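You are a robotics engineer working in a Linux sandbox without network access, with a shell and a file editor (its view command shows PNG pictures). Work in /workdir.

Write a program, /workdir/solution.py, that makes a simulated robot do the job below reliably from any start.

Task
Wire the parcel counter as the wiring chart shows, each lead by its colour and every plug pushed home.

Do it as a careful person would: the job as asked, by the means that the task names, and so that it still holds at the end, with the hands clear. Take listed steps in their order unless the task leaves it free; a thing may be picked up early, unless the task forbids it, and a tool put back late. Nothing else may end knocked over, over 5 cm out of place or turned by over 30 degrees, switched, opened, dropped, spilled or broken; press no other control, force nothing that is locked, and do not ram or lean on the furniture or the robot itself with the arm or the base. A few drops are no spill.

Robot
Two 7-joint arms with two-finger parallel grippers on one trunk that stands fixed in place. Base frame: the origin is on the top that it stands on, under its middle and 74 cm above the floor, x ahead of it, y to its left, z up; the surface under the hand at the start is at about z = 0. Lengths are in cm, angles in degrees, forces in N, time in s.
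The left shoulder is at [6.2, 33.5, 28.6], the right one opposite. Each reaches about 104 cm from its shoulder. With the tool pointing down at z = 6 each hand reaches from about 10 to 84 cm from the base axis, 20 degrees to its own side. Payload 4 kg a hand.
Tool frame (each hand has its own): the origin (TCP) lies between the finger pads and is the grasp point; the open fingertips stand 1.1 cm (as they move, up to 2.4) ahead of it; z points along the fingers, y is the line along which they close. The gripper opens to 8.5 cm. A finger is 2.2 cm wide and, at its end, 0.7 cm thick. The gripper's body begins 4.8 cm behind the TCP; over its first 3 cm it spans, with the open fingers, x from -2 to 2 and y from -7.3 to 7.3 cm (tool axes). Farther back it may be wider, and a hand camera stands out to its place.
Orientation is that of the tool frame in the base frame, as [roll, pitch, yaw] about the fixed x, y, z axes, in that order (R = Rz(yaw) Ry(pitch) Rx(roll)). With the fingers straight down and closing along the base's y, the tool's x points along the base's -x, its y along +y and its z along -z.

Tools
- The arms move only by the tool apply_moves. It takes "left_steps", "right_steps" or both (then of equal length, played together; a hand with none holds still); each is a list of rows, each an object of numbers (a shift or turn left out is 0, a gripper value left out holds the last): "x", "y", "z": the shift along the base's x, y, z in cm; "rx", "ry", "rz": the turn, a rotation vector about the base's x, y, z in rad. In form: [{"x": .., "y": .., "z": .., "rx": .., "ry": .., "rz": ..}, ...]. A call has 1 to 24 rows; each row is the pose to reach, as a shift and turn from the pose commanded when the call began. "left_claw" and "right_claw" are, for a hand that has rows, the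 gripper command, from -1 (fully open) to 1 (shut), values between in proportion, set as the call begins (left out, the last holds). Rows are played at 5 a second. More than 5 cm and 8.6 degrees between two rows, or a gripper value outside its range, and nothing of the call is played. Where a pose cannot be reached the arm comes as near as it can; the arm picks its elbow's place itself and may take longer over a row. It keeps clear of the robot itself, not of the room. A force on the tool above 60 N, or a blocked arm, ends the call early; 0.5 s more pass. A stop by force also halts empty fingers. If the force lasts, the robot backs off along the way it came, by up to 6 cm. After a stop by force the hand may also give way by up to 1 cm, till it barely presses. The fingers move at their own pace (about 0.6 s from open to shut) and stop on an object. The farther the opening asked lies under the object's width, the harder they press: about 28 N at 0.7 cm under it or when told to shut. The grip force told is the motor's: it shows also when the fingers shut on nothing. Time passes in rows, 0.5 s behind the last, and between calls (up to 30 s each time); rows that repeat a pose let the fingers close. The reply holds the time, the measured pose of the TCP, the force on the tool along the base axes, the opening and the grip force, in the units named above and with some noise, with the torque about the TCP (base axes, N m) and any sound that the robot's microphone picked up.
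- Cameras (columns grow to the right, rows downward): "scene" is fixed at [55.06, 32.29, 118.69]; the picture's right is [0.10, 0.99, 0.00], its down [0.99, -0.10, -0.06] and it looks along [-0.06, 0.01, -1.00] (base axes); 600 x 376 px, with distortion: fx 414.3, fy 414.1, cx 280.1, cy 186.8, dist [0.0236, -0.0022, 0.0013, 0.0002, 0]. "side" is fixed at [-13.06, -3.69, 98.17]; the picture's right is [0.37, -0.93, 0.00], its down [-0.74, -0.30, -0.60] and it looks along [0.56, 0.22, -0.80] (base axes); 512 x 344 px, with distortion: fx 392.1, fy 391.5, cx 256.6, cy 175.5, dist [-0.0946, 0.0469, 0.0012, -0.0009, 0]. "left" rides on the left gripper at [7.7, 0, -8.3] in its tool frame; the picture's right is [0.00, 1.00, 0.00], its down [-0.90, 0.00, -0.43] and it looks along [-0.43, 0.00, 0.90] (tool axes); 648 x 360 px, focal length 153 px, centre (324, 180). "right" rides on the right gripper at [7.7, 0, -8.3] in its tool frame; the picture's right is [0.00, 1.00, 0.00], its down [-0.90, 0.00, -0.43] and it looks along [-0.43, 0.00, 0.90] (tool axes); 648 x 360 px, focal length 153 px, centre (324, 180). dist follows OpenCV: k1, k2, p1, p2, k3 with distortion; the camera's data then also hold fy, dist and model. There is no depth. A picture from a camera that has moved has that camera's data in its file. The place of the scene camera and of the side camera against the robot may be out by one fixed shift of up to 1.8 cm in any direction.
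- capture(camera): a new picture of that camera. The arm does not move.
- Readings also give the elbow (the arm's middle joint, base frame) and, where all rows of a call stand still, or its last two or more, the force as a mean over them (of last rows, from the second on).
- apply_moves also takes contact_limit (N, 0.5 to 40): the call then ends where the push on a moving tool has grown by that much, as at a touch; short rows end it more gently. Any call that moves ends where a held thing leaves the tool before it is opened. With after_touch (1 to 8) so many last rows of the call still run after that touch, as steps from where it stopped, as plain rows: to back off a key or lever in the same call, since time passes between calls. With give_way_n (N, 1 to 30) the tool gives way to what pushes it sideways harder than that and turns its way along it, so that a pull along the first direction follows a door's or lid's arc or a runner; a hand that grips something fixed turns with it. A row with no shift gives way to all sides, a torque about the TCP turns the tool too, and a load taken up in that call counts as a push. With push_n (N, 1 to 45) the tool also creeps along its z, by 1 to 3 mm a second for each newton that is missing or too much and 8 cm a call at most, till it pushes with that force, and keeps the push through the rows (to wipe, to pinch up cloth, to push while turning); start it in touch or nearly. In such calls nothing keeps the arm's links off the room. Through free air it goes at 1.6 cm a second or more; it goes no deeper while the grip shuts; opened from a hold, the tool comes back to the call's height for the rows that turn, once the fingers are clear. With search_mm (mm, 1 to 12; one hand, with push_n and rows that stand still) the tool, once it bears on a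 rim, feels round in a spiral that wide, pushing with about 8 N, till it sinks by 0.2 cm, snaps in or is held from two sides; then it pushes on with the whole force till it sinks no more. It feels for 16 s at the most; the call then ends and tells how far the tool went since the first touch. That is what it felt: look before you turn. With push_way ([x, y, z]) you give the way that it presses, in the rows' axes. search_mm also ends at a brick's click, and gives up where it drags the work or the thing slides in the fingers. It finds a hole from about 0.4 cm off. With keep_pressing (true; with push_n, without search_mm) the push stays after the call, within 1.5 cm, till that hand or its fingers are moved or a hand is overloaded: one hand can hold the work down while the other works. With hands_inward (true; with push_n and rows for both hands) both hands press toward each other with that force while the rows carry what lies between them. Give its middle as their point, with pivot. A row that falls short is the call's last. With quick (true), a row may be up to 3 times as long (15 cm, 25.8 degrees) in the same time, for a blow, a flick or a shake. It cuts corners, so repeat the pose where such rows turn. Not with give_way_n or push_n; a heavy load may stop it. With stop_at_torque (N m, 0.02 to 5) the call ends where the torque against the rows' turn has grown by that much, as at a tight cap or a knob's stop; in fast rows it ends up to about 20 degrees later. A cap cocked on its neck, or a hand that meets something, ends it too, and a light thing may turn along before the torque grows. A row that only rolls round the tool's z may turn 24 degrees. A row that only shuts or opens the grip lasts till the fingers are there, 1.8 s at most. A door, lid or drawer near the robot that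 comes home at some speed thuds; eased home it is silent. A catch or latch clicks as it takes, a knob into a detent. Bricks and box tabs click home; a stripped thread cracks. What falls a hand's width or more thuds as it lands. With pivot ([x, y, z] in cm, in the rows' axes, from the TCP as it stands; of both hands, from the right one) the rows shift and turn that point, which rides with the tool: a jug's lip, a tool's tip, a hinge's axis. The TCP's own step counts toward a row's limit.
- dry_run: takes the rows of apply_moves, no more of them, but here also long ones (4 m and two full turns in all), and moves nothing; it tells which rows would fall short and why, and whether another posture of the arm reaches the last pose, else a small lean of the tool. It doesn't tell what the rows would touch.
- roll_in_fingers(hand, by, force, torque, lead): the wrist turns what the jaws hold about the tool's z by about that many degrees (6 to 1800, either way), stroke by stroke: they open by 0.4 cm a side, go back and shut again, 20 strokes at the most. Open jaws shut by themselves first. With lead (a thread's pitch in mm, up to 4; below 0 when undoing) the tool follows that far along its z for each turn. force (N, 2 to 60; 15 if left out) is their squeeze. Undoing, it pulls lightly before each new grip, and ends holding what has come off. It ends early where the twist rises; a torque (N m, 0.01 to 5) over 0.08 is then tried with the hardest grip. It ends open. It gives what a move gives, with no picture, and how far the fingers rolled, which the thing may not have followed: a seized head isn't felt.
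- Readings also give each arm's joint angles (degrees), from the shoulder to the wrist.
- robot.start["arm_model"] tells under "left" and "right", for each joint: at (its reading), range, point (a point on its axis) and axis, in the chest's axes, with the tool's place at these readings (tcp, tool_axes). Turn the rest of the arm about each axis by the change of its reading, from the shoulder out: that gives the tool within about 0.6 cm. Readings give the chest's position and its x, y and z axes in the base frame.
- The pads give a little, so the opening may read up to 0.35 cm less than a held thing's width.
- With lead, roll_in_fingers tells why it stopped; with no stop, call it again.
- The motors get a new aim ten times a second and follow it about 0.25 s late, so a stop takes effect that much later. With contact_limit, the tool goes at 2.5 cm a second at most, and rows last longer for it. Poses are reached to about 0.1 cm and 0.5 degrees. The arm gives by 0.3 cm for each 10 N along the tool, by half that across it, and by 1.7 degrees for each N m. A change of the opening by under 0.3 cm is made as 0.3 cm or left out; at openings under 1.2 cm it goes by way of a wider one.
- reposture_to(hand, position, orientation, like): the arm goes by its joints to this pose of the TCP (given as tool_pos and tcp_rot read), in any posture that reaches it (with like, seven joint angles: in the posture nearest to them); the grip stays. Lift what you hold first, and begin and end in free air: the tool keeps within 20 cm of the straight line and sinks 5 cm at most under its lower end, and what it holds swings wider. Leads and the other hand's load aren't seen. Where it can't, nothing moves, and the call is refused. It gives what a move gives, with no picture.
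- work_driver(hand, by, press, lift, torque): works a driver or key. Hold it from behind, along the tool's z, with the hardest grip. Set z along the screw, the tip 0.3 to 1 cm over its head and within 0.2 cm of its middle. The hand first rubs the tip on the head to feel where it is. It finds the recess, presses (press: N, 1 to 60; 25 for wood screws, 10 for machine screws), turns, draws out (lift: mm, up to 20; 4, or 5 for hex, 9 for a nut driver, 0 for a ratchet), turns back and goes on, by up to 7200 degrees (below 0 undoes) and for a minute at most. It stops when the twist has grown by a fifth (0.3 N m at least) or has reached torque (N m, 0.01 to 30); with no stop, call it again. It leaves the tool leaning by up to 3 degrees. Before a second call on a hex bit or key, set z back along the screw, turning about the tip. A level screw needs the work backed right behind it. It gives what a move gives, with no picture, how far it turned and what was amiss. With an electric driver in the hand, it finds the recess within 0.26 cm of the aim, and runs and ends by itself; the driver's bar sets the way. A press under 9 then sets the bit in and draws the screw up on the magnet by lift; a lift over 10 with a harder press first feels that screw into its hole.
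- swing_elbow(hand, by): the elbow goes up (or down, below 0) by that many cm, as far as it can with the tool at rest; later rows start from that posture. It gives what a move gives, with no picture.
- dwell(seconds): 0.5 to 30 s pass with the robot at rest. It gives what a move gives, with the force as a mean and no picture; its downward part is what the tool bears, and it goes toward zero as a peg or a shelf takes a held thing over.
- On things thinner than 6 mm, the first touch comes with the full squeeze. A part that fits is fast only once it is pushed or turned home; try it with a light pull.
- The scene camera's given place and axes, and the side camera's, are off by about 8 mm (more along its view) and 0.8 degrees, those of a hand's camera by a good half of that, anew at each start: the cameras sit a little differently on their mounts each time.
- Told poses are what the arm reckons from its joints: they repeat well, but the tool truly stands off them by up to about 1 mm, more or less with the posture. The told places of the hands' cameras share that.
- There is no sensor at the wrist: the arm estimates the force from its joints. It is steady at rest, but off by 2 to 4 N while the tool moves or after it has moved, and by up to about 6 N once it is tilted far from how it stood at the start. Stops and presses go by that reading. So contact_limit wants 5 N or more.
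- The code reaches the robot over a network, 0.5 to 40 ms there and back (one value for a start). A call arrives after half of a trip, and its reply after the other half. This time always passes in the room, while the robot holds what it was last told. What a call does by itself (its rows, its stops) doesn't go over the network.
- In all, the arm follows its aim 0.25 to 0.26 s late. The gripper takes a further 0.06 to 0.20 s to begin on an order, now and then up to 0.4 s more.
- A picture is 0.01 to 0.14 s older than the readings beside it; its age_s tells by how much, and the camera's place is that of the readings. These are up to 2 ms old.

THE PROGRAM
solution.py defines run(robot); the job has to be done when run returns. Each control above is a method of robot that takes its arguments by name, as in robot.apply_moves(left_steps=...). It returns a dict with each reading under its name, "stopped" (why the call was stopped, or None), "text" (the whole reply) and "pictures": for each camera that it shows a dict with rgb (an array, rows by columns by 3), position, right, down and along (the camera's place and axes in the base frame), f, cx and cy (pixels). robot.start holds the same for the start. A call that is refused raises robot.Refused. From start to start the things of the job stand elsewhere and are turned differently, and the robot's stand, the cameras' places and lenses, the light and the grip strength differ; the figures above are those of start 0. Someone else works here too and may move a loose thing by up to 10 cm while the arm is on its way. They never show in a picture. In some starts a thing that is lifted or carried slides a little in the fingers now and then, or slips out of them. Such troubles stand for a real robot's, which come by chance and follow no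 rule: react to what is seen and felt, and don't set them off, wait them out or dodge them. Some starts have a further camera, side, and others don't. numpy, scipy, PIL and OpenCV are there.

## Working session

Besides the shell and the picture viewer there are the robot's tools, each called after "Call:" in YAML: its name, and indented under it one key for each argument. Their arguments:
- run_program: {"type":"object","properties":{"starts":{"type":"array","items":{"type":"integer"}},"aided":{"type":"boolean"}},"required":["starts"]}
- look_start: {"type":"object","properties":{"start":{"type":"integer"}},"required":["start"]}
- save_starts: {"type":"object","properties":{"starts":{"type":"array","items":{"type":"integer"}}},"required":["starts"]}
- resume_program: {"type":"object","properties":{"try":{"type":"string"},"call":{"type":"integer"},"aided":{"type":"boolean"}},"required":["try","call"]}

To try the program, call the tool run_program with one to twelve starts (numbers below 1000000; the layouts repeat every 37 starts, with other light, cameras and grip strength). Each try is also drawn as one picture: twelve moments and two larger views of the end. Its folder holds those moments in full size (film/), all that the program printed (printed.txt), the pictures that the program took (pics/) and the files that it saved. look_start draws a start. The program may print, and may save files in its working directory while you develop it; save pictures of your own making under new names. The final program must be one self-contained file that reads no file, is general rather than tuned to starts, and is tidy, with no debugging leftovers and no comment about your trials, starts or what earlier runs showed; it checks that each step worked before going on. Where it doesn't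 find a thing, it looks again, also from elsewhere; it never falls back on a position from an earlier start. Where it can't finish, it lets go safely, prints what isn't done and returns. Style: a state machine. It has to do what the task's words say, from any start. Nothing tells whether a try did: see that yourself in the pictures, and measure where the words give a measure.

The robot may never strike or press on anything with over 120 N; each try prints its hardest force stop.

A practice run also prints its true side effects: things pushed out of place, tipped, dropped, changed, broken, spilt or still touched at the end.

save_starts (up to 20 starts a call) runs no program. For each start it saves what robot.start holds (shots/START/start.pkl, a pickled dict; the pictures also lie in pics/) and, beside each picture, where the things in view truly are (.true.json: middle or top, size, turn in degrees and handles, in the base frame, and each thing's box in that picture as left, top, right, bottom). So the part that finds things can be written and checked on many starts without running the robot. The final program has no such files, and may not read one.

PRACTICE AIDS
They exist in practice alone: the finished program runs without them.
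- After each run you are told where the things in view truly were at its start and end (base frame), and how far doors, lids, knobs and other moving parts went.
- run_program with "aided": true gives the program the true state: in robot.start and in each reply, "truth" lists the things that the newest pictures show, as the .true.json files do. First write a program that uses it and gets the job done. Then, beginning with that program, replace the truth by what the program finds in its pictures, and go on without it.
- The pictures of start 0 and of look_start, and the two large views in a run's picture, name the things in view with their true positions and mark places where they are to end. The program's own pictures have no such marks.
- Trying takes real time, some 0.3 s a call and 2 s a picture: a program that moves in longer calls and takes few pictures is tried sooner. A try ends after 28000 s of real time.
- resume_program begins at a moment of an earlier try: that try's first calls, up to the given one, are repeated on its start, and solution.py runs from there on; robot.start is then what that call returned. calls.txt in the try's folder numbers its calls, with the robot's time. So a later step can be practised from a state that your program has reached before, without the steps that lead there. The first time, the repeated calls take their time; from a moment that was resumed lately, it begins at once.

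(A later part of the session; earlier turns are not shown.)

```bash
cd /workdir && cat src/2_vision.py src/9_dev.py
```

```text
# ---------------------------------------------------------------- pictures

def chroma(rgb):
    """Red against green and yellow against blue, as shares of the brightness."""
    r, g, b = np.moveaxis(np.asarray(rgb, np.float32) + 4, -1, 0)
    return np.stack([r - g, (r + g) / 2 - b], -1) / (r + g + b)[..., None]


def told_camera(picture):
    axes = np.column_stack([picture["right"], picture["down"], picture["along"]])
    return Pose(picture["position"], Rotation.from_matrix(axes).as_matrix())


def values_at(image, pixels):
    return map_coordinates(image, [pixels[..., 1], pixels[..., 0]], order=1)


class View:
    """A picture with its camera's pose and, for a hand's camera, the tool's pose and opening."""

    def __init__(self, picture, camera, tool=None, gap=FULL_GAP):
        self.rgb = np.asarray(picture["rgb"], np.float32)
        self.camera, self.tool, self.gap = camera, tool, gap
        self.focal = np.array([picture["f"], picture.get("fy", picture["f"])])
        self.centre = np.array([picture["cx"], picture["cy"]]) - 0.5
        self.distortion = picture.get("dist")
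        self.shares = {}

    def project(self, points):
        local = (np.asarray(points, float) - self.camera.p) @ self.camera.R
        flat = local[..., :2] / np.maximum(local[..., 2:], 1e-3)
        if self.distortion is not None:
            r2 = np.minimum((flat ** 2).sum(-1, keepdims=True), 1.5)
            flat = flat * (1 + self.distortion[0] * r2 + self.distortion[1] * r2 ** 2)
        return flat * self.focal + self.centre

    def sight_lines(self, points):
        """Unit directions to the points, in the camera's axes."""
        local = (points - self.camera.p) @ self.camera.R
        return local / np.linalg.norm(local, axis=-1, keepdims=True)

    def rectify(self, image, grid):
        """What the image shows at a two-dimensional grid of points."""
        pixels = np.clip(self.project(grid), -9, 9999).astype(np.float32)
        return cv2.remap(np.asarray(image, np.float32), pixels, None, cv2.INTER_LINEAR)

    def blank(self, image, corners):
        """Set to 0 what the convex body with these corners covers in the image."""
        pixels = np.clip(self.project(corners.reshape(-1, 3)), -9999, 9999).round().astype(np.int32)
        cv2.fillConvexPoly(image, cv2.convexHull(pixels), 0)

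    def unhidden(self, margin=0.3):
        """1 where the picture shows the room and 0 where it shows the gripper."""
        mask = np.ones(self.rgb.shape[:2], np.float32)
        if self.tool is None:
            return mask
        half, tip = self.gap / 2, FINGERTIP - 1.3 * (self.gap / FULL_GAP) ** 2
        parts = [lattice((-2.2, 2.2 + margin), (-7.5, 7.5), (-4.6 + margin, -7.5))]
        for side in (1, -1):
            xs = (-PAD_HALF - margin, PAD_HALF + margin)
            inner = side * (half - margin)
            parts.append(lattice(xs, (inner, side * (half + 1.0 + margin)), (tip + margin, tip - 4)))
            parts.append(lattice(np.multiply(xs, 1.4), (inner, side * (half + 3.5)), (tip - 3.8, -7)))
        for corners in parts:
            self.blank(mask, self.tool.apply(corners))
        return mask

    def share(self, colour):
        """For each pixel, how much of this colour it has rather than any other, from 0 to 1."""
        if not self.shares:
            some = self.rgb[::3, ::3].reshape(-1, 3)
            red, yellow = chroma(some).T
            desk = some[(yellow > 0.1) & (red > 0) & (red < 0.25)]
            gain = WOOD / np.maximum(np.median(desk, 0), 1) if len(desk) > 200 else np.ones(3)
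            tints = chroma(cv2.GaussianBlur(self.rgb, (0, 0), 0.6) * gain)
            for name, tint in TINTS.items():
                ways = [(other, np.subtract(tint, other)) for other in TINTS.values() if other != tint]
                parts = [(tints - other) @ (way / (way @ way)) for other, way in ways]
                self.shares[name] = np.clip(np.min(parts, 0), 0, 1).astype(np.float32)
        return self.shares[colour]

    def any_lead(self):
        return np.max([self.share(colour) for colour in LEAD_TINTS], 0)


# ---------------------------------------------------------------- finding the counter

def shade_maps(rgb):
    """How well each pixel passes for wood, or for a white, grey or black casing."""
    r, g, b = np.moveaxis(cv2.GaussianBlur(rgb, (0, 0), 1) + 2, -1, 0)
    warmth, redness, light = np.log(r / b), np.log(r / g), np.log(r + g + b)
    wood = ramp(warmth, 0.25, 0.5) * ramp(redness, 0, 0.12) * ramp(redness, 0.7, 0.5)
    light -= np.median(light[wood > 0.5] if (wood > 0.5).any() else light)
    plain = ramp(warmth, 0.35, 0.15)
    return {"wood": wood, "white": plain * ramp(light, 0.1, 0.5), "black": plain * ramp(light, -0.2, -0.6),
            "grey": plain * ramp(light, -0.7, -0.4) * ramp(light, 0.6, 0.3)}


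def find_counter(views):
    """The counter's rough pose in the views' frame, by its pattern of shades; None if unclear."""
    span = np.arange(-150, 151)
    shades = [shade_maps(view.rgb) for view in views]
    masks = [view.unhidden() for view in views]
    plans = {}
    for shade, height in {patch[:2] for patch in DEVICES + BARE_DESK}:
        grid = lattice(span, span, height)
        votes = sum(view.rectify(maps[shade] * mask, grid) for view, maps, mask in zip(views, shades, masks))
        voters = sum(view.rectify(mask, grid) for view, mask in zip(views, masks))
        plans[shade, height] = (votes + 0.05) / (voters + 0.3)
    weights = np.array([1.0] * len(DEVICES) + [0.5] * len(BARE_DESK))
    found = []
    for heading in range(-180, 180, 2):
        grid = level(0, 0, 0, heading).apply(lattice(span, span, 0))
        cells = (grid[..., 1::-1] - span[0]).astype(np.float32)
        rotated = {key: cv2.remap(plan, cells, None, cv2.INTER_LINEAR) for key, plan in plans.items()}
        score = 0
        for (shade, height, x0, x1, y0, y1), weight in zip(DEVICES + BARE_DESK, weights / weights.sum()):
            mean = cv2.blur(rotated[shade, height], (y1 - y0 + 1, x1 - x0 + 1), anchor=(0, 0))
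            score = score + weight * np.log(np.roll(mean, (-x0, -y0), (0, 1)) + 0.05)
        found.append((np.exp(score.max()), heading, grid.reshape(-1, 3)[score.argmax()]))
    best, heading, place = max(found, key=lambda entry: entry[0])
    rival = max(score for score, other, _ in found if abs((other - heading + 180) % 360 - 180) > 25)
    return level(*place, heading) if best > max(0.5, 1.15 * rival) else None


def matched_sight_lines(views, y):
    """Spots of the desk and the devices' tops found in two views: [(i, j, lines in i, lines in j)]."""
    cell, patch, matches = 0.1, (21, 21), []
    for height, near, far in ((0.3, -30, 0), (5.7, -2, 14)):
        grid = lattice(np.arange(near, far, cell), np.arange(y - 32, y + 32, cell), height)
        images, masks = [], []
        for view in views:
            seen = (view.rectify(view.unhidden(1.2), grid) > 0.99).astype(np.float32)
            light = view.rectify(np.log(view.rgb.mean(2) + 8), grid)
            around = cv2.GaussianBlur(light * seen, (0, 0), 5) / (cv2.GaussianBlur(seen, (0, 0), 5) + 1e-3)
            detail = (cv2.GaussianBlur(light, (0, 0), 1) - around) * seen
            images.append(np.clip(128 + 150 * detail, 0, 255).astype(np.uint8))
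            masks.append(cv2.erode(seen.astype(np.uint8), np.ones((25, 25)), borderValue=0))
        for i in range(1, len(views)):
            spots = cv2.goodFeaturesToTrack(images[i], 120, 0.03, 10, mask=masks[i], blockSize=11)
            for j in range(0 if spots is None else i):
                twins, tracked, _ = cv2.calcOpticalFlowPyrLK(images[i], images[j], spots, None,
                                                             winSize=patch, maxLevel=2)
                usable = (tracked[:, 0] > 0) & (values_at(masks[j], twins[:, 0]) > 0)
                pairs = [(a, b) for a, b in zip(spots[usable, 0].tolist(), twins[usable, 0].tolist())
                         if cv2.matchTemplate(cv2.getRectSubPix(images[i], patch, a),
                                              cv2.getRectSubPix(images[j], patch, b),
                                              cv2.TM_CCOEFF_NORMED)[0, 0] > 0.9]
                if pairs:
                    points = grid[0, 0] + cell * np.array(pairs) @ [[0, 1, 0], [1, 0, 0]]
                    matches.append((i, j, views[i].sight_lines(points[:, 0]), views[j].sight_lines(points[:, 1])))
    return matches


def mount_error(views, y):
    """The shift and turn of a hand's camera that makes its views agree; None if they tell too little."""
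    matches = matched_sight_lines(views, y)
    if not matches:
        return None

    def misses(numbers):
        cameras = [view.camera * small_pose(numbers) for view in views]
        parts = []
        for i, j, lines_i, lines_j in matches:
            a, b = lines_i @ cameras[i].R.T, lines_j @ cameras[j].R.T
            base = cameras[j].p - cameras[i].p
            across_a, across_b = np.cross(base, a), np.cross(base, b)
            parts.append((across_a * b).sum(1) / np.sqrt((across_a ** 2 + across_b ** 2).sum(1) + 1e-6))
        return views[0].focal[0] * np.concatenate(parts)

    numbers = np.zeros(6)
    for tolerance in (3, 1, 0.3):
        numbers = least_squares(misses, numbers, loss="cauchy", f_scale=tolerance,
                                x_scale=[1, 1, 1, 0.03, 0.03, 0.03]).x
    agreeing = np.abs(misses(numbers)) < 0.7
    sound = agreeing.sum() > 120 and agreeing.mean() > 0.6 and np.linalg.norm(numbers[:3]) < 2.5
    return small_pose(numbers) if sound else None


class SocketMatch:
    """How much the devices' front looks like one socket, in one view, around its expected place."""
    CELL = 0.05

    def __init__(self, view, socket, reach):
        self.view, self.socket = view, socket
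        width, height = socket.kind.hole
        half_y, half_z = round((width / 2 + 0.35) / self.CELL), round((height / 2 + 0.3) / self.CELL)
        y, z = np.mgrid[-half_y:half_y + 1, -half_z:half_z + 1] * self.CELL
        outside = (np.hypot(y, z) - width / 2 if socket.kind.round
                   else np.maximum(abs(y) - width / 2, abs(z) - height / 2))
        pattern = -1 / (1 + np.exp(outside / 0.04))
        if socket.rimmed:
            pattern = 0.45 * pattern + np.exp(-0.5 * ((outside - 0.06) / 0.075) ** 2)
        self.cells = round(reach / self.CELL)
        grid = seat_of(socket).p + self.CELL * lattice(0, np.arange(-self.cells - half_y, self.cells + half_y + 1),
                                                       np.arange(-self.cells - half_z, self.cells + half_z + 1))
        front = view.rectify(np.sqrt(view.rgb.mean(2)), grid)
        seen = view.rectify(view.unhidden(), grid)[half_y:-half_y, half_z:-half_z]
        self.scores = cv2.matchTemplate(front, pattern.astype(np.float32), cv2.TM_CCOEFF_NORMED) * seen

    def at(self, points):
        """The score of the socket being at each of these points."""
        eye = self.view.camera.p
        on_front = eye + (points - eye) * (eye[0] / (eye[0] - points[..., :1]))
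        cells = (on_front - seat_of(self.socket).p) / self.CELL + self.cells
        return values_at(self.scores, cells[..., :0:-1])

    def best_near(self, point, reach):
        """The best matching point that lies beside, over or under this one, and its score."""
        span = np.arange(-reach, reach, 0.02)
        points = point + lattice(0, span, span).reshape(-1, 3)
        scores = self.at(points)
        close = np.linalg.norm(points - points[scores.argmax()], axis=1) < 0.25
        weights = close * np.maximum(scores - 0.85 * scores.max(), 1e-9)
        return weights @ points / weights.sum(), scores.max()


def counter_error(views):
    """The counter's true pose in the frame of its rough one, from its sockets; None if too few show."""
    matches = [SocketMatch(view, socket, 6) for view in views for socket in SOCKETS
               if abs(view.camera.p[1] - socket.y) < 14]
    middle = np.array([0, np.mean([match.socket.y for match in matches]), 0])
    shifts = lattice(np.arange(-3.5, 3.5, 0.07), np.arange(-3.5, 3.5, 0.07), 0).reshape(-1, 3)

    def placed(numbers):
        return level(*(middle + numbers[:3]), numbers[3]) * Pose(-middle)

    def best_at(heading):
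        frame = placed(np.array([0, 0, 0, heading]))
        total = sum(match.at(frame.apply(seat_of(match.socket).p) + shifts) for match in matches)
        return total.max(), np.append(shifts[total.argmax()], heading)

    numbers = max(map(best_at, np.arange(-6, 6, 0.2)), key=lambda entry: entry[0])[1]
    sightings = []
    for match in matches:
        point, score = match.best_near(placed(numbers).apply(seat_of(match.socket).p), 0.35)
        if score > 0.55:
            sightings.append((match.view, match.socket, match.view.project(point)))
    if len({socket for _, socket, _ in sightings}) < 5:
        return None

    def misses(guess):
        frame = placed(guess)
        return np.append([view.project(frame.apply(seat_of(socket).p)) - pixel
                          for view, socket, pixel in sightings], 3 * guess[2])

    fit = least_squares(misses, numbers, loss="soft_l1", f_scale=0.4)
    return placed(fit.x * (1, 1, 0, 1)) if np.median(np.abs(fit.fun)) < 0.7 else None


def chart_colours(view):
    """The lead colour of each socket, read off the chart's row of plugs; None if it can't be read."""
    colours = list(LEAD_TINTS)
    grid = lattice(30, np.arange(40, -40, -0.1), np.arange(5, 50, 0.2))
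    shares = np.array([view.rectify(view.share(colour), grid).T for colour in colours])
    readings = Counter()
    for line in np.moveaxis(shares, 1, 0):
        edges = np.flatnonzero(np.diff(line.max(0) > 0.45, prepend=False, append=False))
        marks = tuple(colours[(line[:, a:b] ** 2).sum(1).argmax()]
                      for a, b in zip(edges[::2], edges[1::2]) if b - a > 3)
        leads = Counter((colour, socket.kind) for colour, socket in zip(marks, SOCKETS))
        if len(marks) == len(SOCKETS) and len(set(marks)) == len(leads) and set(leads.values()) == {2}:
            readings[marks] += 1
    if not readings or max(readings.values()) < 3:
        return None
    return dict(zip(SOCKETS, max(readings, key=readings.get)))


# ---------------------------------------------------------------- finding plugs

Plug = namedtuple("Plug", "colour kind pose fit")

# How far a plug may be from its guessed pose: along its own axes (cm) and about them (rad).
ON_DESK = (1, 1, 0.003, 0.003, 0.003, 0.5)
IN_HAND = (0.5, 0.1, 0.5, 0.003, 0.1, 0.003)
IN_SOCKET = (0.5, 0.2, 0.01, 0.003, 0.01, 0.05)


def body_corners(kind):
    """Points whose convex hull is a plug's body."""
    if kind.round:
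        around = np.linspace(0, 2 * np.pi, 24, endpoint=False)
        rings = ((0, 0.41), (-0.15, 0.5), (0.2 - BODY_LENGTH, 0.5), (-BODY_LENGTH, 0.39))
        return np.array([(x, kind.width * r * np.cos(a), kind.width * r * np.sin(a))
                         for x, r in rings for a in around])
    half = np.array([BODY_LENGTH, kind.width, kind.height]) / 2
    return np.array([(half - bevel) * signs for signs in product((1, -1), repeat=3)
                     for bevel in 0.07 * (1 - np.eye(3))]) - (half[0], 0, 0)


def outline(view, kind, pose):
    """Points on a plug body's outline (in its frame), off its boot, with their normals in the picture."""
    corners = body_corners(kind)
    pixels = view.project(pose.apply(corners))
    hull = cv2.convexHull(pixels.astype(np.float32), returnPoints=False)[:, 0]
    points, normals = [], []
    for a, b in zip(hull, np.roll(hull, -1)):
        side = pixels[b] - pixels[a]
        count = min(round(np.linalg.norm(side)), 60)
        for part in (np.arange(count) + 0.5) / max(count, 1):
            points.append(corners[a] + part * (corners[b] - corners[a]))
            normals.append((side[1], -side[0]) / np.linalg.norm(side))
    points, normals = np.reshape(points, (-1, 3)), np.reshape(normals, (-1, 2))
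    boot = pose.apply(lattice(-BODY_LENGTH - np.linspace(0, 1.4, 12), 0, 0))
    scale = view.focal[0] / max((boot[0] - view.camera.p) @ view.camera.R[:, 2], 1)
    to_boot = np.linalg.norm(view.project(pose.apply(points))[:, None] - view.project(boot), axis=2).min(1)
    keep = to_boot > 0.36 * scale + 1.5
    return points[keep], normals[keep]


def colour_edges(view, colour, pixels, normals, reach, exact):
    """Where the colour ends along each normal, and whether it ends within reach at all."""
    along = np.arange(-reach, reach + 0.01, 0.25)
    lines = pixels[:, None] + along[:, None] * normals[:, None]
    cover = values_at(view.share(colour), lines)
    if exact:
        ends_here = (cover[:, :4].mean(1) > 0.5) & (cover[:, -4:].mean(1) < 0.5)
        hues = np.stack([values_at(view.rgb[..., channel], lines) for channel in range(3)], -1)
        hues -= hues.mean(-1, keepdims=True)
        hues -= hues[:, -4:].mean(1, keepdims=True)
        inside = hues[:, :4].mean(1, keepdims=True)
        cover = ends_here[:, None] * (hues * inside).sum(-1) / ((inside ** 2).sum(-1) + 1e-6)
    falls = (cover[:, :-1] >= 0.5) & (cover[:, 1:] < 0.5)
    index = np.where(falls, np.abs(along[:-1]), np.inf).argmin(1)
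    before, after = (cover[np.arange(len(index)), index + step] for step in (0, 1))
    offsets = along[index] + 0.25 * (before - 0.5) / np.maximum(before - after, 1e-6)
    shaded_rim = 0.2
    return pixels + (offsets[:, None] + shaded_rim) * normals, falls.any(1)


def fit_plug(view, colour, kind, guess, freedom):
    """The plug near the guessed pose whose outline fits the picture; its fit is the share that does."""
    middle = Pose((-BODY_LENGTH / 2, 0, 0))
    numbers, fit = np.zeros(6), 0.0

    def posed(values):
        return guess * middle * small_pose(values) * middle.inverse()

    for reach, exact in ((7, False), (4, False), (2.5, True), (2.5, True)):
        points, normals = outline(view, kind, posed(numbers))
        edges, found = colour_edges(view, colour, view.project(posed(numbers).apply(points)), normals, reach, exact)
        if found.sum() < 8:
            return Plug(colour, kind, guess, 0.0)

        def misses(values):
            miss = ((view.project(posed(values).apply(points)) - edges) * normals).sum(1)[found] * 6 / reach
            return np.append(np.sign(miss) * np.sqrt(np.log1p(miss ** 2)), values / freedom)

        result = least_squares(misses, numbers, x_scale=np.minimum(freedom, 0.2), ftol=1e-4)
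        numbers, fit = result.x, (np.abs(result.fun[:-6]) < 1.2).sum() / len(found)
    return Plug(colour, kind, posed(numbers), fit)


def plug_lying_at(view, colour, kind, place):
    """The plug that lies on the desk about this place, whichever way it points."""
    share = view.share(colour)
    middle = np.array([BODY_LENGTH / 2, 0, 0])
    core = 0.8 * (body_corners(kind)[::4 if kind.round else 3] + middle)
    places = lattice(*(value + np.arange(-0.9, 1, 0.3) for value in place[:2]), kind.height / 2).reshape(-1, 3)
    headings = np.arange(0, 180, 7.5)
    soft = cv2.GaussianBlur(share, (0, 0), 1.2)
    filled = np.array([values_at(soft, view.project(places[:, None] + level(0, 0, 0, heading).apply(core))).mean(1)
                       for heading in headings])
    turn, spot = np.unravel_index(filled.argmax(), filled.shape)
    plug = fit_plug(view, colour, kind, level(*places[spot], headings[turn]) * Pose(middle), ON_DESK)
    metal = view.share("plain")
    nose = lattice(np.linspace(0.3, 0.9, 5), (-0.12, 0.12), 0)
    tails = np.array([level(0.8, 0, -0.1, bend).apply(lattice(np.linspace(-0.4, 2.2, 12), 0, 0))
                      for bend in range(-45, 46, 9)])

    def nosiness(end):
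        cable = values_at(share, view.project(end.apply(tails))).mean(1).max()
        return values_at(metal, view.project(end.apply(nose))).mean() - 2 * cable

    nose_end = max((plug.pose, plug.pose * level(-BODY_LENGTH, 0, 0, 180)), key=nosiness)
    return fit_plug(view, colour, kind, nose_end, ON_DESK)


def loose_plugs(view, colour, kind, filled_sockets):
    """The plugs of this colour that lie on the desk, the best fitting first."""
    cell = 0.15
    share = view.share(colour) * view.unhidden()
    for socket in filled_sockets:
        view.blank(share, seat_of(socket).apply(lattice((0.6, -3.4), (-1.1, 1.1), (-0.9, 0.9))))
    x, y, height = view.camera.p
    grid = lattice(np.arange(x - 20, 0, cell), y + np.arange(-1.3, 1.3, cell / height) * height, kind.height / 2)
    solid = cv2.GaussianBlur((view.rectify(share, grid) > 0.5).astype(np.float32), (0, 0), 0.55 / cell)
    plugs = []
    for _ in range(6):
        if solid.max() < 0.6:
            break
        place = grid.reshape(-1, 3)[solid.argmax()]
        solid[np.linalg.norm(grid - place, axis=2) < 1.7] = 0
        plug = plug_lying_at(view, colour, kind, place)
        on_desk = plug.pose.apply((kind.nose, 0, 0))[0] < 0.6
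        new = all(np.linalg.norm(centre_of(plug) - centre_of(other)) > 1.2 for other in plugs)
        if plug.fit > 0.5 and on_desk and new:
            plugs.append(plug)
    return sorted(plugs, key=lambda plug: -plug.fit)


def plug_in_socket(view, colour, socket):
    """The plug that is wholly or partly in this socket, or None."""
    guesses = [seat_of(socket).moved(x=-out) for out in (0, socket.kind.nose - 0.2)]
    plug = max((fit_plug(view, colour, socket.kind, guess, IN_SOCKET) for guess in guesses), key=lambda one: one.fit)
    return plug if plug.fit > 0.5 and -socket.kind.nose - 0.7 < plug.pose.p[0] < 0.8 else None


def centre_of(plug):
    return plug.pose.apply((-BODY_LENGTH / 2, 0, 0))


def cable_heights(views, plug, places):
    """For each place along a plug, the height of a cable that is in the fingers' way there; 0 if none is.

    The last view has to show the cable, and no other view may show that there is none.
    """
    heights = np.arange(0.2, 3.5, 0.3)
    lengthwise = np.arange(min(places) - 1.2, max(places) + 1.21, 0.1)
    half = plug.kind.width / 2 + 1.25
    cells = level(*plug.pose.p[:2], 0, plug.pose.heading).apply(lattice(lengthwise, np.arange(-half, half, 0.1), heights))
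    boot = lattice((-BODY_LENGTH, -BODY_LENGTH - 2), (-0.4, 0.4), (-0.3, 0.3)).reshape(-1, 3)
    taken = True
    for view in views:
        known = view.unhidden()
        for part in (body_corners(plug.kind), boot):
            view.blank(known, plug.pose.apply(part))
        pixels = view.project(cells)
        seen = values_at(cv2.erode(known, np.ones((5, 5))), pixels) > 0.9
        taken = taken & ((values_at(view.any_lead(), pixels) > 0.42) | ~seen)
    counts = {place: (taken & seen)[np.abs(lengthwise - place) < 1.2].sum((0, 1)) for place in places}
    return {place: heights[count >= 0.7 * count.max()].mean() if count.max() > 10 else 0.0
            for place, count in counts.items()}


# ---- development recorder
import pickle as _pk, time as _tm, traceback as _tb, sys as _sys, io as _io
class _Rec:
    def __init__(s, robot):
        s._r=robot; s.start=robot.start; s.Refused=robot.Refused; s.log=[]; s.job=None; s.state=None
    def __getattr__(s, name):
        def f(**k):
            e=dict(name=name,args=k,state=s.state); s.log.append(e)
            j=s.job
            e['job']=dict(side=j.arm.side,counter=(j.cell.counter.p,j.cell.counter.R),mount=(j.arm.mount.p,j.arm.mount.R),
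                hold=j.hold and (j.hold.p,j.hold.R),socket=j.socket and SOCKETS.index(j.socket),filled=[SOCKETS.index(x) for x in j.filled],
                plug=j.plug and (j.plug.pose.p,j.plug.pose.R),seat=j.seat and j.seat.p,mounts=[a.calibrated and (a.mount.p,a.mount.R) for a in j.cell.arms])
            try: r=getattr(s._r,name)(**k)
            except s.Refused as x: e['refused']=str(x); raise
            e['reply']={a:b for a,b in r.items() if a!='pictures'}
            e['reply']['pictures']={c:{a:b for a,b in p.items() if a!='rgb'} for c,p in r['pictures'].items()}
            return r
        return f
_RESUME=None
def run(robot):
    rec=_Rec(robot); job=Job(rec); rec.job=job; t0=_tm.time(); notes=[]
    def note(*a): notes.append('[%d] '%len(rec.log)+' '.join(map(str,a)))
    globals()['print']=note
    import functools
    for n in [n for n,f in vars(Job).items() if callable(f) and f.__code__.co_argcount==1 and n not in('run','__init__','arm_for')]:
        def wrap(f,n=n):
            @functools.wraps(f)
            def g():
                old=rec.state; rec.state=n
                if n in('shift_plug','rake_plug'): note('~'+n,SOCKETS.index(job.socket))
                try: return f()
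                finally: rec.state=old
            return g
        setattr(job,n,wrap(getattr(job,n)))
    if _RESUME: _RESUME(job)
    try: job.run()
    except Exception: note(_tb.format_exc()[-900:])
    finally:
        st={a:b for a,b in robot.start.items() if a!='pictures'}
        st['pictures']={c:{a:b for a,b in p.items() if a!='rgb'} for c,p in robot.start['pictures'].items()}
        _pk.dump(dict(start=st,log=rec.log,notes=notes),open('log.pkl','wb'))
        _sys.stdout.write('%d notes; %s (%.0f s real)\n'%(len(notes),notes[-1][-300:],_tm.time()-t0))
```

```bash
cd /workdir && cat mock.py mall.sh mk.sh ed.py lg.py; cat m1.txt m2.txt | tail -60
```

```text
import core,pickle,json,glob,time,sys,os,traceback
from core import *
np.set_printoptions(precision=2,suppress=True,linewidth=190)
KIND=dict(yellow=DATA,red=POWER,green=DATA,blue=LAN,orange=LAN)
NAMES=dict(y='yellow',r='red',g='green',b='blue',o='orange')
real_find=core.find_counter
def layout(s):
    f=f'shots/{s}/layout.pkl'
    d=pickle.load(open(f'shots/{s}/start.pkl','rb'))
    if not os.path.exists(f):
        C=real_find([View(p,told_camera(p)) for p in d['pictures'].values()]);P=[]
        for g in glob.glob(f'shots/{s}/pics/*.true.json'):
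            for t in json.load(open(g))['things']:
                if t['name'].endswith(' plug'):
                    col=t['name'].split()[0];k=KIND[col];p=level(*t['centre'],t['yaw']+90)*Pose(((3.6+k.nose)/2-k.nose,0,0))
                    if all(np.linalg.norm(p.p-q[1])>.5 for q in P):P.append((col,p.p,p.R))
        pickle.dump(((C.p,C.R),P),open(f,'wb'))
    C,P=pickle.load(open(f,'rb'))
    return d,Pose(*C),[[c,Pose(p,R)] for c,p,R in P]
class Mock:
    class Refused(Exception):pass
    def __init__(s,n):
        s.start,s.C,s.plugs=layout(n);s.r=dict(s.start);s.cell=Cell(s);s.arms={a.side:a for a in s.cell.arms};s.held={};s.t=0;s.n=Counter();s.ev=[];s.home=set();s.worst=[1,'']
        for i,c in enumerate(KIND):
            have=[p for k,p in s.plugs if k==c]
            if not have: have=[s.C*level(-10,34-17*i,KIND[c].height/2)];s.plugs.append([c,have[0]]);s.ev.append('synth')
            if len(have)==1:s.plugs.append([c,have[0]*Pose((0,-5.5,0))]);s.ev.append('synth')
    def set(s,side,q):
        pts,_,R=s.arms[side].forward(q);s.r=dict(s.r);s.r[side+'_joint angles']=q[0].tolist();s.r[side+'_tool_pos']=pts[0,-1].tolist();s.r[side+'_tcp_rot']=Rotation.from_matrix(R[0]).as_euler('xyz',degrees=True).tolist();s.cell.readings=s.r
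        if side in s.held:i,h=s.held[side];s.plugs[i][1]=s.arms[side].pose*h
    def apply_moves(s,**k):
        s.n['move']+=1;side='left' if 'left_steps' in k else 'right';a=s.arms[side];p0=a.pose;rows=k[side+'_steps'];s.r['text']='';s.r['stopped']=None
        if not 1<=len(rows)<=24: raise s.Refused('rows %d'%len(rows))
        if side+'_claw' in k:
            g=(1-k[side+'_claw'])*8.5/2
            if g>.5:s.held.pop(side,None)
            else:
                for i,(c,p) in enumerate(s.plugs):
                    if np.linalg.norm(p.apply((-1.5,0,0))-p0.apply((0,0,2)))<2.2:s.held[side]=(i,p0.inverse()*p);g=KIND[c].width
            s.r[side+'_finger_gap']=g
        last=p0
        for r in rows:
            p=Pose(p0.p+(r['x'],r['y'],r['z']),Rotation.from_rotvec((r['rx'],r['ry'],r['rz'])).as_matrix()@p0.R)
            d,w=last.way_to(p);last=p
            if np.linalg.norm(d)>5 or np.linalg.norm(w)>.15:raise s.Refused('long row')
            q,ok=a.solve(a.posture,p,5);lo,hi=a.model['range'].T
            if (q<lo).any() or (q>hi).any():w='LIM%s@'%(np.flatnonzero((q<lo)|(q>hi))+1)+'>'.join('%s'%f.name[:7] for f in traceback.extract_stack()[3:-2]);s.ev+=[w]*(s.ev[-1:]!=[w]);q=np.clip(q,lo,hi)
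            o=a.pose;s.set(side,q);s.t+=.2
            if abs(s.r[side+'_finger_gap']-.8)<.01 and o.p[2]<3.5 and abs(a.pose.p[2]-o.p[2])<.05:
                for pl in s.plugs:
                    if np.linalg.norm(pl[1].apply((-1.4,0,0))-o.apply((0,0,2.4)))<4:pl[1]=pl[1].moved(*(a.pose.p-o.p)[:2]);s.ev+=['raked']*(s.ev[-1]!='raked')
            if side in s.held and k.get('contact_limit',0)>20 and (s.C.inverse()*s.plugs[s.held[side][0]][1]).p[0]>0:s.r['text']='heard: snap';s.home.add(s.held[side][0]);s.r['stopped']='x';break
        s.t+=.5;return s.r
    def reposture_to(s,hand,position,orientation,like):
        s.n['rep']+=1;q,ok=s.arms[hand].solve(np.array([like]),Pose(position,turned('xyz',orientation)),9);s.set(hand,q);s.t+=2;return s.r
    def dry_run(s,**k):s.n['dry']+=1;return dict(text='')
    def capture(s,camera):
        s.n['pic']+=1;c=s.arms[camera].pose*CAMERA_MOUNT
        return dict(pictures={camera:dict(rgb=np.tile(WOOD,(360,648,1)),position=c.p,right=c.R[:,0],down=c.R[:,1],along=c.R[:,2],f=153,cx=324,cy=180)})
def test(n,verbose=False):
    m=Mock(n);Ci=m.C.inverse()
    core.find_counter=lambda v:m.C;core.mount_error=lambda *a:Pose();core.counter_error=lambda v:(m.ev.append('sv%d'%len(v)),Pose())[1]
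    core.chart_colours=lambda v:dict(zip(SOCKETS,[NAMES[c] for c in 'yrgyrgbboo']))
    def vis(v,p):
        px=v.project(p.p);return 0<px[0]<647 and 0<px[1]<359 and abs(p.p[1]-v.camera.p[1])<1.2*v.camera.p[2]
    core.loose_plugs=lambda v,c,k,f:[Plug(c,k,Ci*p,1) for i,(cc,p) in enumerate(m.plugs) if cc==c and i not in m.home and vis(v,Ci*p) and values_at(v.unhidden(),v.project((Ci*p).apply((-1.4,0,0)))[None])[0]>0]
    def fp(v,c,k,g,f):
        p=min([Ci*p for cc,p in m.plugs if cc==c],key=lambda p:np.linalg.norm(p.p-g.p));return Plug(c,k,p,float(np.linalg.norm(p.p-g.p)<1))
    core.fit_plug=fp
    core.View.share=lambda s,c:np.zeros((360,648),np.float32)
    core.print=lambda *a:m.ev.append(' '.join(map(str,a)))
    if not hasattr(Arm,'_begin'):Arm._begin=Arm.begin
    def begin(a,plan,gap=None):
        st=[f.name for f in traceback.extract_stack() if f.name in vars(Job) or f.name=='park'][-1]
        if verbose or plan.ease<.5 or plan.postures or (st=='go_over' and plan.option):m.ev.append('%s:%s%s o%d e%.2f%s'%(a.side[0].upper(),st[:6],SOCKETS.index(job.socket) if job.socket else '',plan.option,plan.ease,'*'*bool(plan.postures)))
        a._begin(plan,gap)
    Arm.begin=begin
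    t0=time.time();job=Job(m)
    try:job.run()
    except Exception:m.ev.append(traceback.format_exc()[-700:])
    print(n,m.C.p[:2].round(),round(m.C.heading),dict(m.n),'t%.0f cpu%.0f'%(m.t,time.time()-t0),' | '.join(m.ev)[:None if verbose else 900],flush=True)
if __name__=='__main__':
    for n in sys.argv[1:]:test(int(n.strip('v')),'v' in n)
cd /workdir;(python3 mock.py $(seq 0 18) > m1.txt & python3 mock.py $(seq 19 36) > m2.txt; wait); cat m1.txt m2.txt | python3 mf.py
#!/bin/sh
# usage: mk.sh [final]
cd /workdir; cat src/1_base.py src/2_vision.py src/3_arm.py src/4_job.py > core.py
if [ "$1" = final ]; then cp core.py solution.py; else cat core.py src/9_dev.py > solution.py; fi
python3 -c "import ast;ast.parse(open('/workdir/solution.py').read())"
def sub(f,a,b):
    f='/workdir/src/'+{1:'1_base',2:'2_vision',3:'3_arm',4:'4_job',9:'9_dev'}[f]+'.py';s=open(f).read()
    assert s.count(a)==1,(s.count(a),a);open(f,'w').write(s.replace(a,b))
def span(f,a,z,b):
    f='/workdir/src/'+{1:'1_base',2:'2_vision',3:'3_arm',4:'4_job',9:'9_dev'}[f]+'.py';s=open(f).read()
    assert s.count(a)==1,(s.count(a),a);i=s.index(a);j=s.index(z,i+1);open(f,'w').write(s[:i]+b+s[j:])
from core import *
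from vw import *
import pickle,sys,glob,json,os
np.set_printoptions(precision=2,suppress=True,linewidth=190)
KIND=dict(yellow=DATA,red=POWER,green=DATA,blue=LAN,orange=LAN)
NAMES=dict(y='yellow',r='red',g='green',b='blue',o='orange');WIRING=[NAMES[c] for c in 'yrgyrgbboo']
def true_plugs(C,truth):
    out=[]
    for t in truth or []:
        if t['name'].endswith(' plug'):
            col=t['name'].split()[0];k=KIND[col]
            p=level(*t['centre'],t['yaw']+90)*Pose(((3.6+k.nose)/2-k.nose,0,0))
            out.append(Plug(col,k,C.inverse()*p,t.get('tilt')))
    return out
class Log:
    def __init__(s,n):
        s.dir=glob.glob('runs/'+(n.replace('_','_start') if '_' in n else n+'*'))[0];d=pickle.load(open(s.dir+'/log.pkl','rb'));s.start,s.log,s.notes=d['start'],d['log'],d['notes']
        s.pics=sorted([p for p in glob.glob(s.dir+'/pics/*.png') if '/000_' not in p],key=lambda p:int(os.path.basename(p).split('_')[0]));r=s.start;k=0
        for i,e in enumerate(s.log):
            e['i']=i;e['before']=r
            if e['name']=='capture':e['pic']=s.pics[k] if k<len(s.pics) else None;k+=1
            elif 'reply' in e and e['name']!='dry_run':r=e['reply']
            e['read']=r
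    def tool(s,i,key='read'):
        e=s.log[i];j=e['job'];return Pose(*j['counter']).inverse()*Pose(e[key][j['side']+'_tool_pos'],turned('xyz',e[key][j['side']+'_tcp_rot']))
    def force(s,i,key='read'):
        e=s.log[i];j=e['job'];return j['counter'][1].T@e[key][j['side']+'_contact_force']
    def view(s,i):
        e=s.log[i];j=e['job'];side=j['side'];C=Pose(*j['counter']);p=dict(e['reply']['pictures'][side]);p['rgb']=cv2.imread(e['pic'])[:,:,::-1]
        tool=Pose(s.tool(i).p,C.R.T@told_camera(p).R@CAMERA_MOUNT.R.T);v=View(p,tool*Pose(*j['mount']),tool,e['read'][side+'_finger_gap']);v.truth=true_plugs(C,e['reply'].get('truth'));return v
    def caps(s,state): return [i for i,e in enumerate(s.log) if e['name']=='capture' and e['state']==state]
    def show(s,a,b):
        for e in s.log[a:b]:
            if e['name']=='dry_run':
                if 'every row' not in e.get('reply',{}).get('text',''):print(e['i'],'dry',e.get('refused') or e['reply']['text'][:170])
                continue
            i=e['i'];j=e['job'];t=s.tool(i);r=e['read'];sd=j['side']
            print(i,sd[0],e['state'],j['socket'],e['name'][:5],{k:(len(v) if 'steps' in k else round(v,2) if isinstance(v,float) else v) for k,v in e['args'].items() if k not in('position','orientation','like','hand','camera','push_way')},
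              *(() if e['name']=='capture' else (t.p,'h%.0f'%t.heading,'F',s.force(i).round(),r[sd+'_finger_gap'],r['stopped'] or '',e.get('refused',''),[l for l in r['text'].splitlines() if l.startswith('heard')] or '')))
if __name__=='__main__':
    L=Log(sys.argv[1])
    if len(sys.argv)>2:L.show(int(sys.argv[2]),int(sys.argv[3]))
    else:
        d={}
        for n in L.notes:a,b=n.split(' ',1);d.setdefault(b[:130] if 'File' not in b else b,[]).append(a.strip('[]'))
        print('==',sys.argv[1]);print('\n'.join('[%s%s] %s'%(','.join(v[:5]),'..%d'%len(v)*(len(v)>5),k) for k,v in d.items()))
0 [55. 24.] -45 {'dry': 72, 'move': 130, 'pic': 76, 'rep': 6} t239 cpu3 sv6 | L:go_ove8 o0 e0.81* | L:go_ove9 o2 e0.80 | L:inspec0 o0 e1.00* | L:check_8 o0 e1.00* | Every plug is home.
1 [58. 28.] -45 {'dry': 73, 'move': 130, 'pic': 75, 'rep': 6} t236 cpu3 sv5 | L:go_ove8 o2 e0.76* | L:go_ove9 o4 e0.62 | L:go_ove4 o0 e1.00* | L:go_ove0 o1 e0.66 | L:check_8 o0 e1.00* | Every plug is home.
2 [58. 28.] -45 {'dry': 63, 'move': 130, 'pic': 75, 'rep': 16} t263 cpu4 sv5 | L:go_ove9 o6 e0.54* | L:go_ove5 o0 e1.00* | L:go_ove7 o0 e1.00* | L:go_ove8 o6 e0.99* | L:go_ove0 o1 e0.98 | Every plug is home.
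3 [58. 29.] -44 {'dry': 87, 'move': 131, 'pic': 75, 'rep': 12} t254 cpu4 sv5 | L:go_ove9 o6 e1.00* | L:go_ove2 o0 e1.00* | L:go_ove8 o3 e0.83* | L:go_ove4 o0 e1.00* | L:go_ove0 o5 e0.64 | L:check_9 o0 e0.99* | Every plug is home.
4 [56. 29.] -46 {'dry': 63, 'move': 130, 'pic': 76, 'rep': 7} t238 cpu3 sv6 | L:go_ove9 o0 e1.00* | L:go_ove7 o2 e0.70 | L:go_ove6 o3 e0.91 | L:go_ove1 o0 e1.00* | L:check_9 o0 e1.00* | Every plug is home.
5 [ 41. -19.] 0 {'dry': 79, 'move': 150, 'rep': 34, 'pic': 85} t332 cpu6 R:calibr o0 e1.00* | R:survey o2 e1.00* | R:survey o2 e0.90* | R:survey o0 e1.00* | sv6 | R:inspec9 o0 e1.00* | R:go_ove8 o3 e0.79 | R:choose8 o0 e1.00* | R:go_ove7 o3 e0.81 | R:go_ove6 o6 e0.91* | R:choose6 o0 e1.00* | R:go_ove3 o4 e0.44 | L:go_ove0 o2 e0.74 | R:check_7 o0 e1.00* | Every plug is home.
6 [55. 24.] -45 {'dry': 77, 'move': 132, 'pic': 76, 'rep': 21} t270 cpu4 sv6 | L:go_ove7 o0 e1.00* | L:go_ove9 o0 e1.00* | L:choose9 o0 e1.00* | L:go_ove4 o0 e1.00* | L:check_9 o0 e1.00* | Every plug is home.
7 [57. 29.] -44 {'dry': 64, 'move': 131, 'pic': 76, 'rep': 7} t238 cpu3 sv6 | L:go_ove8 o0 e1.00* | L:go_ove9 o2 e0.99 | L:inspec1 o0 e1.00* | L:go_ove3 o1 e1.00 | L:go_ove0 o5 e1.00 | L:check_9 o0 e1.00* | Every plug is home.
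8 [54. 24.] -44 {'dry': 78, 'move': 131, 'pic': 76, 'rep': 7} t243 cpu4 sv6 | L:go_ove8 o6 e0.90* | L:go_ove9 o6 e0.80 | L:go_ove1 o0 e1.00* | L:check_8 o0 e1.00* | Every plug is home.
9 [57. 27.] -44 {'dry': 52, 'move': 128, 'pic': 76, 'rep': 2} t221 cpu3 sv6 | L:go_ove9 o0 e1.00* | Every plug is home.
10 [51. 22.] -44 {'dry': 57, 'move': 132, 'pic': 76, 'rep': 18} t260 cpu4 L:survey o2 e1.00* | sv6 | L:inspec9 o0 e1.00* | L:choose9 o0 e1.00* | L:go_ove8 o2 e0.86 | L:choose8 o0 e1.00* | L:go_ove6 o0 e1.00* | Every plug is home.
11 [57. 29.] -44 {'dry': 72, 'move': 131, 'pic': 76, 'rep': 10} t244 cpu3 sv6 | L:go_ove6 o0 e1.00* | L:choose9 o0 e1.00* | L:check_8 o0 e1.00* | L:check_9 o0 e1.00* | Every plug is home.
12 [57. 29.] -44 {'dry': 64, 'move': 130, 'pic': 76, 'rep': 7} t234 cpu3 sv6 | L:go_ove9 o2 e0.62* | L:go_ove8 o2 e0.85 | L:inspec0 o0 e1.00* | L:go_ove0 o1 e1.00 | L:check_9 o0 e1.00* | Every plug is home.
13 [54. 26.] -44 {'dry': 89, 'move': 133, 'pic': 76, 'rep': 15} t262 cpu4 L:survey o2 e1.00* | sv6 | L:go_ove9 o3 e1.00* | L:go_ove8 o3 e1.00 | L:go_ove7 o2 e1.00 | L:go_ove4 o0 e1.00* | L:go_ove2 o0 e1.00* | L:go_ove5 o0 e0.99* | L:go_ove6 o2 e0.90 | L:check_8 o0 e1.00* | Every plug is home.
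14 [51. 21.] -45 {'dry': 56, 'move': 129, 'pic': 76, 'rep': 2} t228 cpu3 sv6 | L:go_ove8 o0 e1.00* | Every plug is home.
15 [41.  1.] 0 {'dry': 82, 'move': 160, 'pic': 89, 'rep': 4} t295 cpu4 sv6 | R:go_ove8 o2 e0.79 | R:go_ove9 o2 e0.74* | R:go_ove7 o1 e1.00 | L:go_ove3 o2 e1.00 | L:go_ove0 o2 e0.86 | L:go_ove0 o3 e1.00 | R:check_8 o0 e1.00* | Every plug is home.
16 [57. 29.] -44 {'dry': 77, 'move': 135, 'pic': 76, 'rep': 24} t274 cpu4 L:survey o1 e0.73* | L:survey o0 e1.00* | sv6 | L:inspec8 o0 e1.00* | L:go_ove8 o2 e0.62 | L:choose8 o0 e1.00* | L:choose9 o0 e1.00* | L:go_ove7 o0 e1.00* | L:go_ove6 o2 e0.84 | L:go_ove5 o6 e0.62 | L:choose5 o0 e1.00* | L:go_ove0 o1 e1.00 | L:check_9 o0 e1.00* | Every plug is home.
17 [54. 26.] -44 {'dry': 72, 'move': 132, 'rep': 12, 'pic': 76} t254 cpu4 L:calibr o0 e1.00* | sv6 | L:go_ove9 o0 e1.00* | L:go_ove5 o2 e0.83 | L:go_ove1 o0 e1.00* | L:check_8 o0 e1.00* | Every plug is home.
18 [44. 14.] -45 {'dry': 323, 'move': 148, 'rep': 18, 'pic': 98} t289 cpu50 L:calibr o0 e1.00* | sv6 | L:choose o0 e1.00* | plan_grip: no way was found to take the orange plug | L:go_ove8 o2 e0.81 | plan_grip: no way was found to take the orange plug | plan_grip: no way was found to take the orange plug | plan_grip: no way was found to take the orange plug | L:go_ove6 o3 e0.99 | plan_grip: no way was found to take the orange plug | plan_grip: no way was found to take the orange plug | plan_grip: no way was found to take the orange plug | plan_grip: no way was found to take the orange plug | plan_grip: no way was found to take the orange plug | plan_grip: no way was found to take the orange plug | plan_grip: no way was found to take the orange plug | plan_grip: no way was found to take the orange plug | plan_grip: no way was found to take the orange plug |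 plan_grip: no way was found to take the orange plug | L:choose9 o0 e1.00* | L:check_7 o0 e1.00* | Not done, 
19 [58. 29.] -44 {'dry': 69, 'move': 134, 'pic': 77, 'rep': 2} t244 cpu3 sv5 | L:go_ove6 o0 e1.00* | L:go_ove8 o6 e1.00 | L:go_ove9 o3 e0.79 | L:go_ove0 o1 e0.74 | raked | L:go_ove0 o1 e1.00 | Every plug is home.
20 [60. 32.] -44 {'dry': 63, 'move': 127, 'pic': 75, 'rep': 2} t224 cpu4 sv5 | L:go_ove7 o0 e1.00* | L:go_ove9 o2 e0.89 | L:go_ove0 o5 e0.14 | Every plug is home.
21 [51. 21.] -44 {'dry': 65, 'move': 130, 'pic': 76, 'rep': 7} t234 cpu3 L:survey o1 e0.82* | L:survey o0 e1.00* | sv6 | L:go_ove6 o0 e1.00* | L:go_ove7 o2 e1.00 | L:go_ove8 o2 e1.00 | L:go_ove9 o2 e0.85 | Every plug is home.
22 [53. 25.] -44 {'dry': 72, 'move': 131, 'pic': 76, 'rep': 16} t257 cpu4 L:survey o2 e1.00* | sv6 | L:go_ove8 o0 e0.90* | L:go_ove9 o2 e1.00 | L:choose9 o0 e1.00* | L:go_ove7 o0 e1.00* | Every plug is home.
23 [62. 31.] -45 {'dry': 74, 'move': 147, 'pic': 79, 'rep': 33} t325 cpu6 sv5 | L:inspec9 o0 e1.00* | L:choose9 o0 e1.00* | L:go_ove8 o2 e1.00* | L:choose8 o0 e1.00* | L:go_ove7 o0 e1.00* | L:go_ove3 o5 e1.00* | raked | L:choose3 o0 e1.00* | L:go_ove0 o1 e1.00 | raked | L:go_ove0 o6 e0.78 | Every plug is home.
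24 [54. 26.] -44 {'dry': 61, 'move': 131, 'pic': 76, 'rep': 10} t245 cpu4 L:survey o2 e1.00* | sv6 | L:go_ove9 o2 e1.00* | L:go_ove7 o2 e0.70 | L:go_ove8 o2 e1.00 | L:go_ove3 o0 e1.00* | L:check_8 o0 e1.00* | Every plug is home.
25 [57. 29.] -44 {'dry': 61, 'move': 128, 'pic': 76, 'rep': 2} t225 cpu3 sv6 | L:go_ove7 o0 e1.00* | L:go_ove8 o2 e1.00 | L:go_ove0 o1 e1.00 | Every plug is home.
26 [58. 28.] -44 {'dry': 61, 'move': 130, 'pic': 76, 'rep': 14} t250 cpu4 sv6 | L:go_ove8 o3 e0.80* | L:go_ove9 o6 e1.00 | L:choose9 o0 e1.00* | L:go_ove7 o0 e1.00* | Every plug is home.
27 [57. 28.] -42 {'dry': 63, 'move': 128, 'rep': 2, 'pic': 76} t221 cpu3 L:calibr o0 e1.00* | sv6 | L:go_ove0 o4 e0.60 | Every plug is home.
28 [56. 29.] -44 {'dry': 59, 'move': 131, 'pic': 76, 'rep': 14} t248 cpu3 sv6 | L:inspec8 o0 e1.00* | L:choose8 o0 e1.00* | L:choose9 o0 e1.00* | L:go_ove7 o0 e1.00* | Every plug is home.
29 [58. 29.] -44 {'dry': 67, 'move': 131, 'pic': 75, 'rep': 26} t276 cpu4 sv5 | L:go_ove9 o6 e0.29* | L:go_ove8 o3 e0.92 | L:choose8 o0 e1.00* | L:go_ove7 o0 e1.00* | L:choose7 o0 e1.00* | L:go_ove6 o0 e1.00* | L:go_ove0 o1 e1.00 | Every plug is home.
30 [58. 28.] -44 {'dry': 87, 'move': 135, 'pic': 76, 'rep': 24} t283 cpu5 L:survey o1 e0.93* | L:survey o0 e1.00* | sv6 | L:go_ove9 o6 e0.70* | L:go_ove2 o0 e1.00* | L:go_ove7 o0 e1.00* | L:go_ove8 o6 e0.93* | L:go_ove4 o0 e1.00* | L:check_9 o0 e1.00* | Every plug is home.
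31 [59. 29.] -44 {'dry': 71, 'move': 133, 'pic': 75, 'rep': 26} t282 cpu4 sv5 | L:inspec9 o0 e1.00* | L:go_ove9 o2 e0.64 | L:choose9 o0 e1.00* | L:go_ove5 o0 e1.00* | L:go_ove6 o0 e1.00* | L:go_ove8 o3 e0.84* | L:choose8 o0 e1.00* | L:go_ove0 o1 e0.79 | L:check_8 o0 e1.00* | Every plug is home.
32 [57. 29.] -44 {'dry': 57, 'move': 140, 'rep': 15, 'pic': 78} t272 cpu4 L:calibr o0 e1.00* | sv6 | L:go_ove8 o0 e0.99* | L:choose9 o0 e1.00* | L:go_ove7 o0 e1.00* | L:go_ove0 o2 e0.63 | Every plug is home.
33 [58. 29.] -46 {'dry': 60, 'move': 138, 'pic': 77, 'rep': 21} t280 cpu4 sv5 | L:go_ove8 o2 e0.99* | L:choose8 o0 e1.00* | L:go_ove9 o2 e1.00 | L:choose9 o0 e1.00* | L:go_ove0 o3 e1.00* | raked | L:choose0 o0 e0.99* | L:go_ove0 o1 e0.78 | Every plug is home.
34 [41.  1.] 0 {'dry': 84, 'move': 163, 'pic': 89, 'rep': 12} t313 cpu5 sv6 | R:go_ove9 o2 e1.00* | R:go_ove9 o3 e0.90 | R:go_ove8 o6 e0.75* | R:go_ove7 o3 e1.00 | R:go_ove6 o2 e0.97 | R:park6 o0 e1.00* | L:go_ove3 o2 e1.00 | L:go_ove1 o3 e0.71 | L:go_ove0 o3 e0.11 | R:check_8 o0 e1.00* | R:check_9 o0 e1.00* | Every plug is home.
35 [58. 28.] -44 {'dry': 62, 'move': 133, 'rep': 18, 'pic': 76} t266 cpu5 L:calibr o0 e1.00* | sv6 | L:go_ove9 o0 e0.99* | L:choose9 o0 e1.00* | L:choose8 o0 e1.00* | L:go_ove0 o0 e0.24 | L:check_7 o0 e1.00* | L:check_9 o0 e1.00* | Every plug is home.
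36 [41.  1.] 0 {'dry': 75, 'move': 144, 'pic': 85, 'rep': 17} t294 cpu5 sv6 | R:go_ove9 o3 e1.00* | R:go_ove6 o0 e1.00* | R:go_ove7 o2 e1.00 | R:go_ove8 o6 e1.00* | L:go_ove3 o2 e0.78 | L:go_ove1 o2 e0.77 | L:go_ove0 o3 e0.95* | Every plug is home.
```

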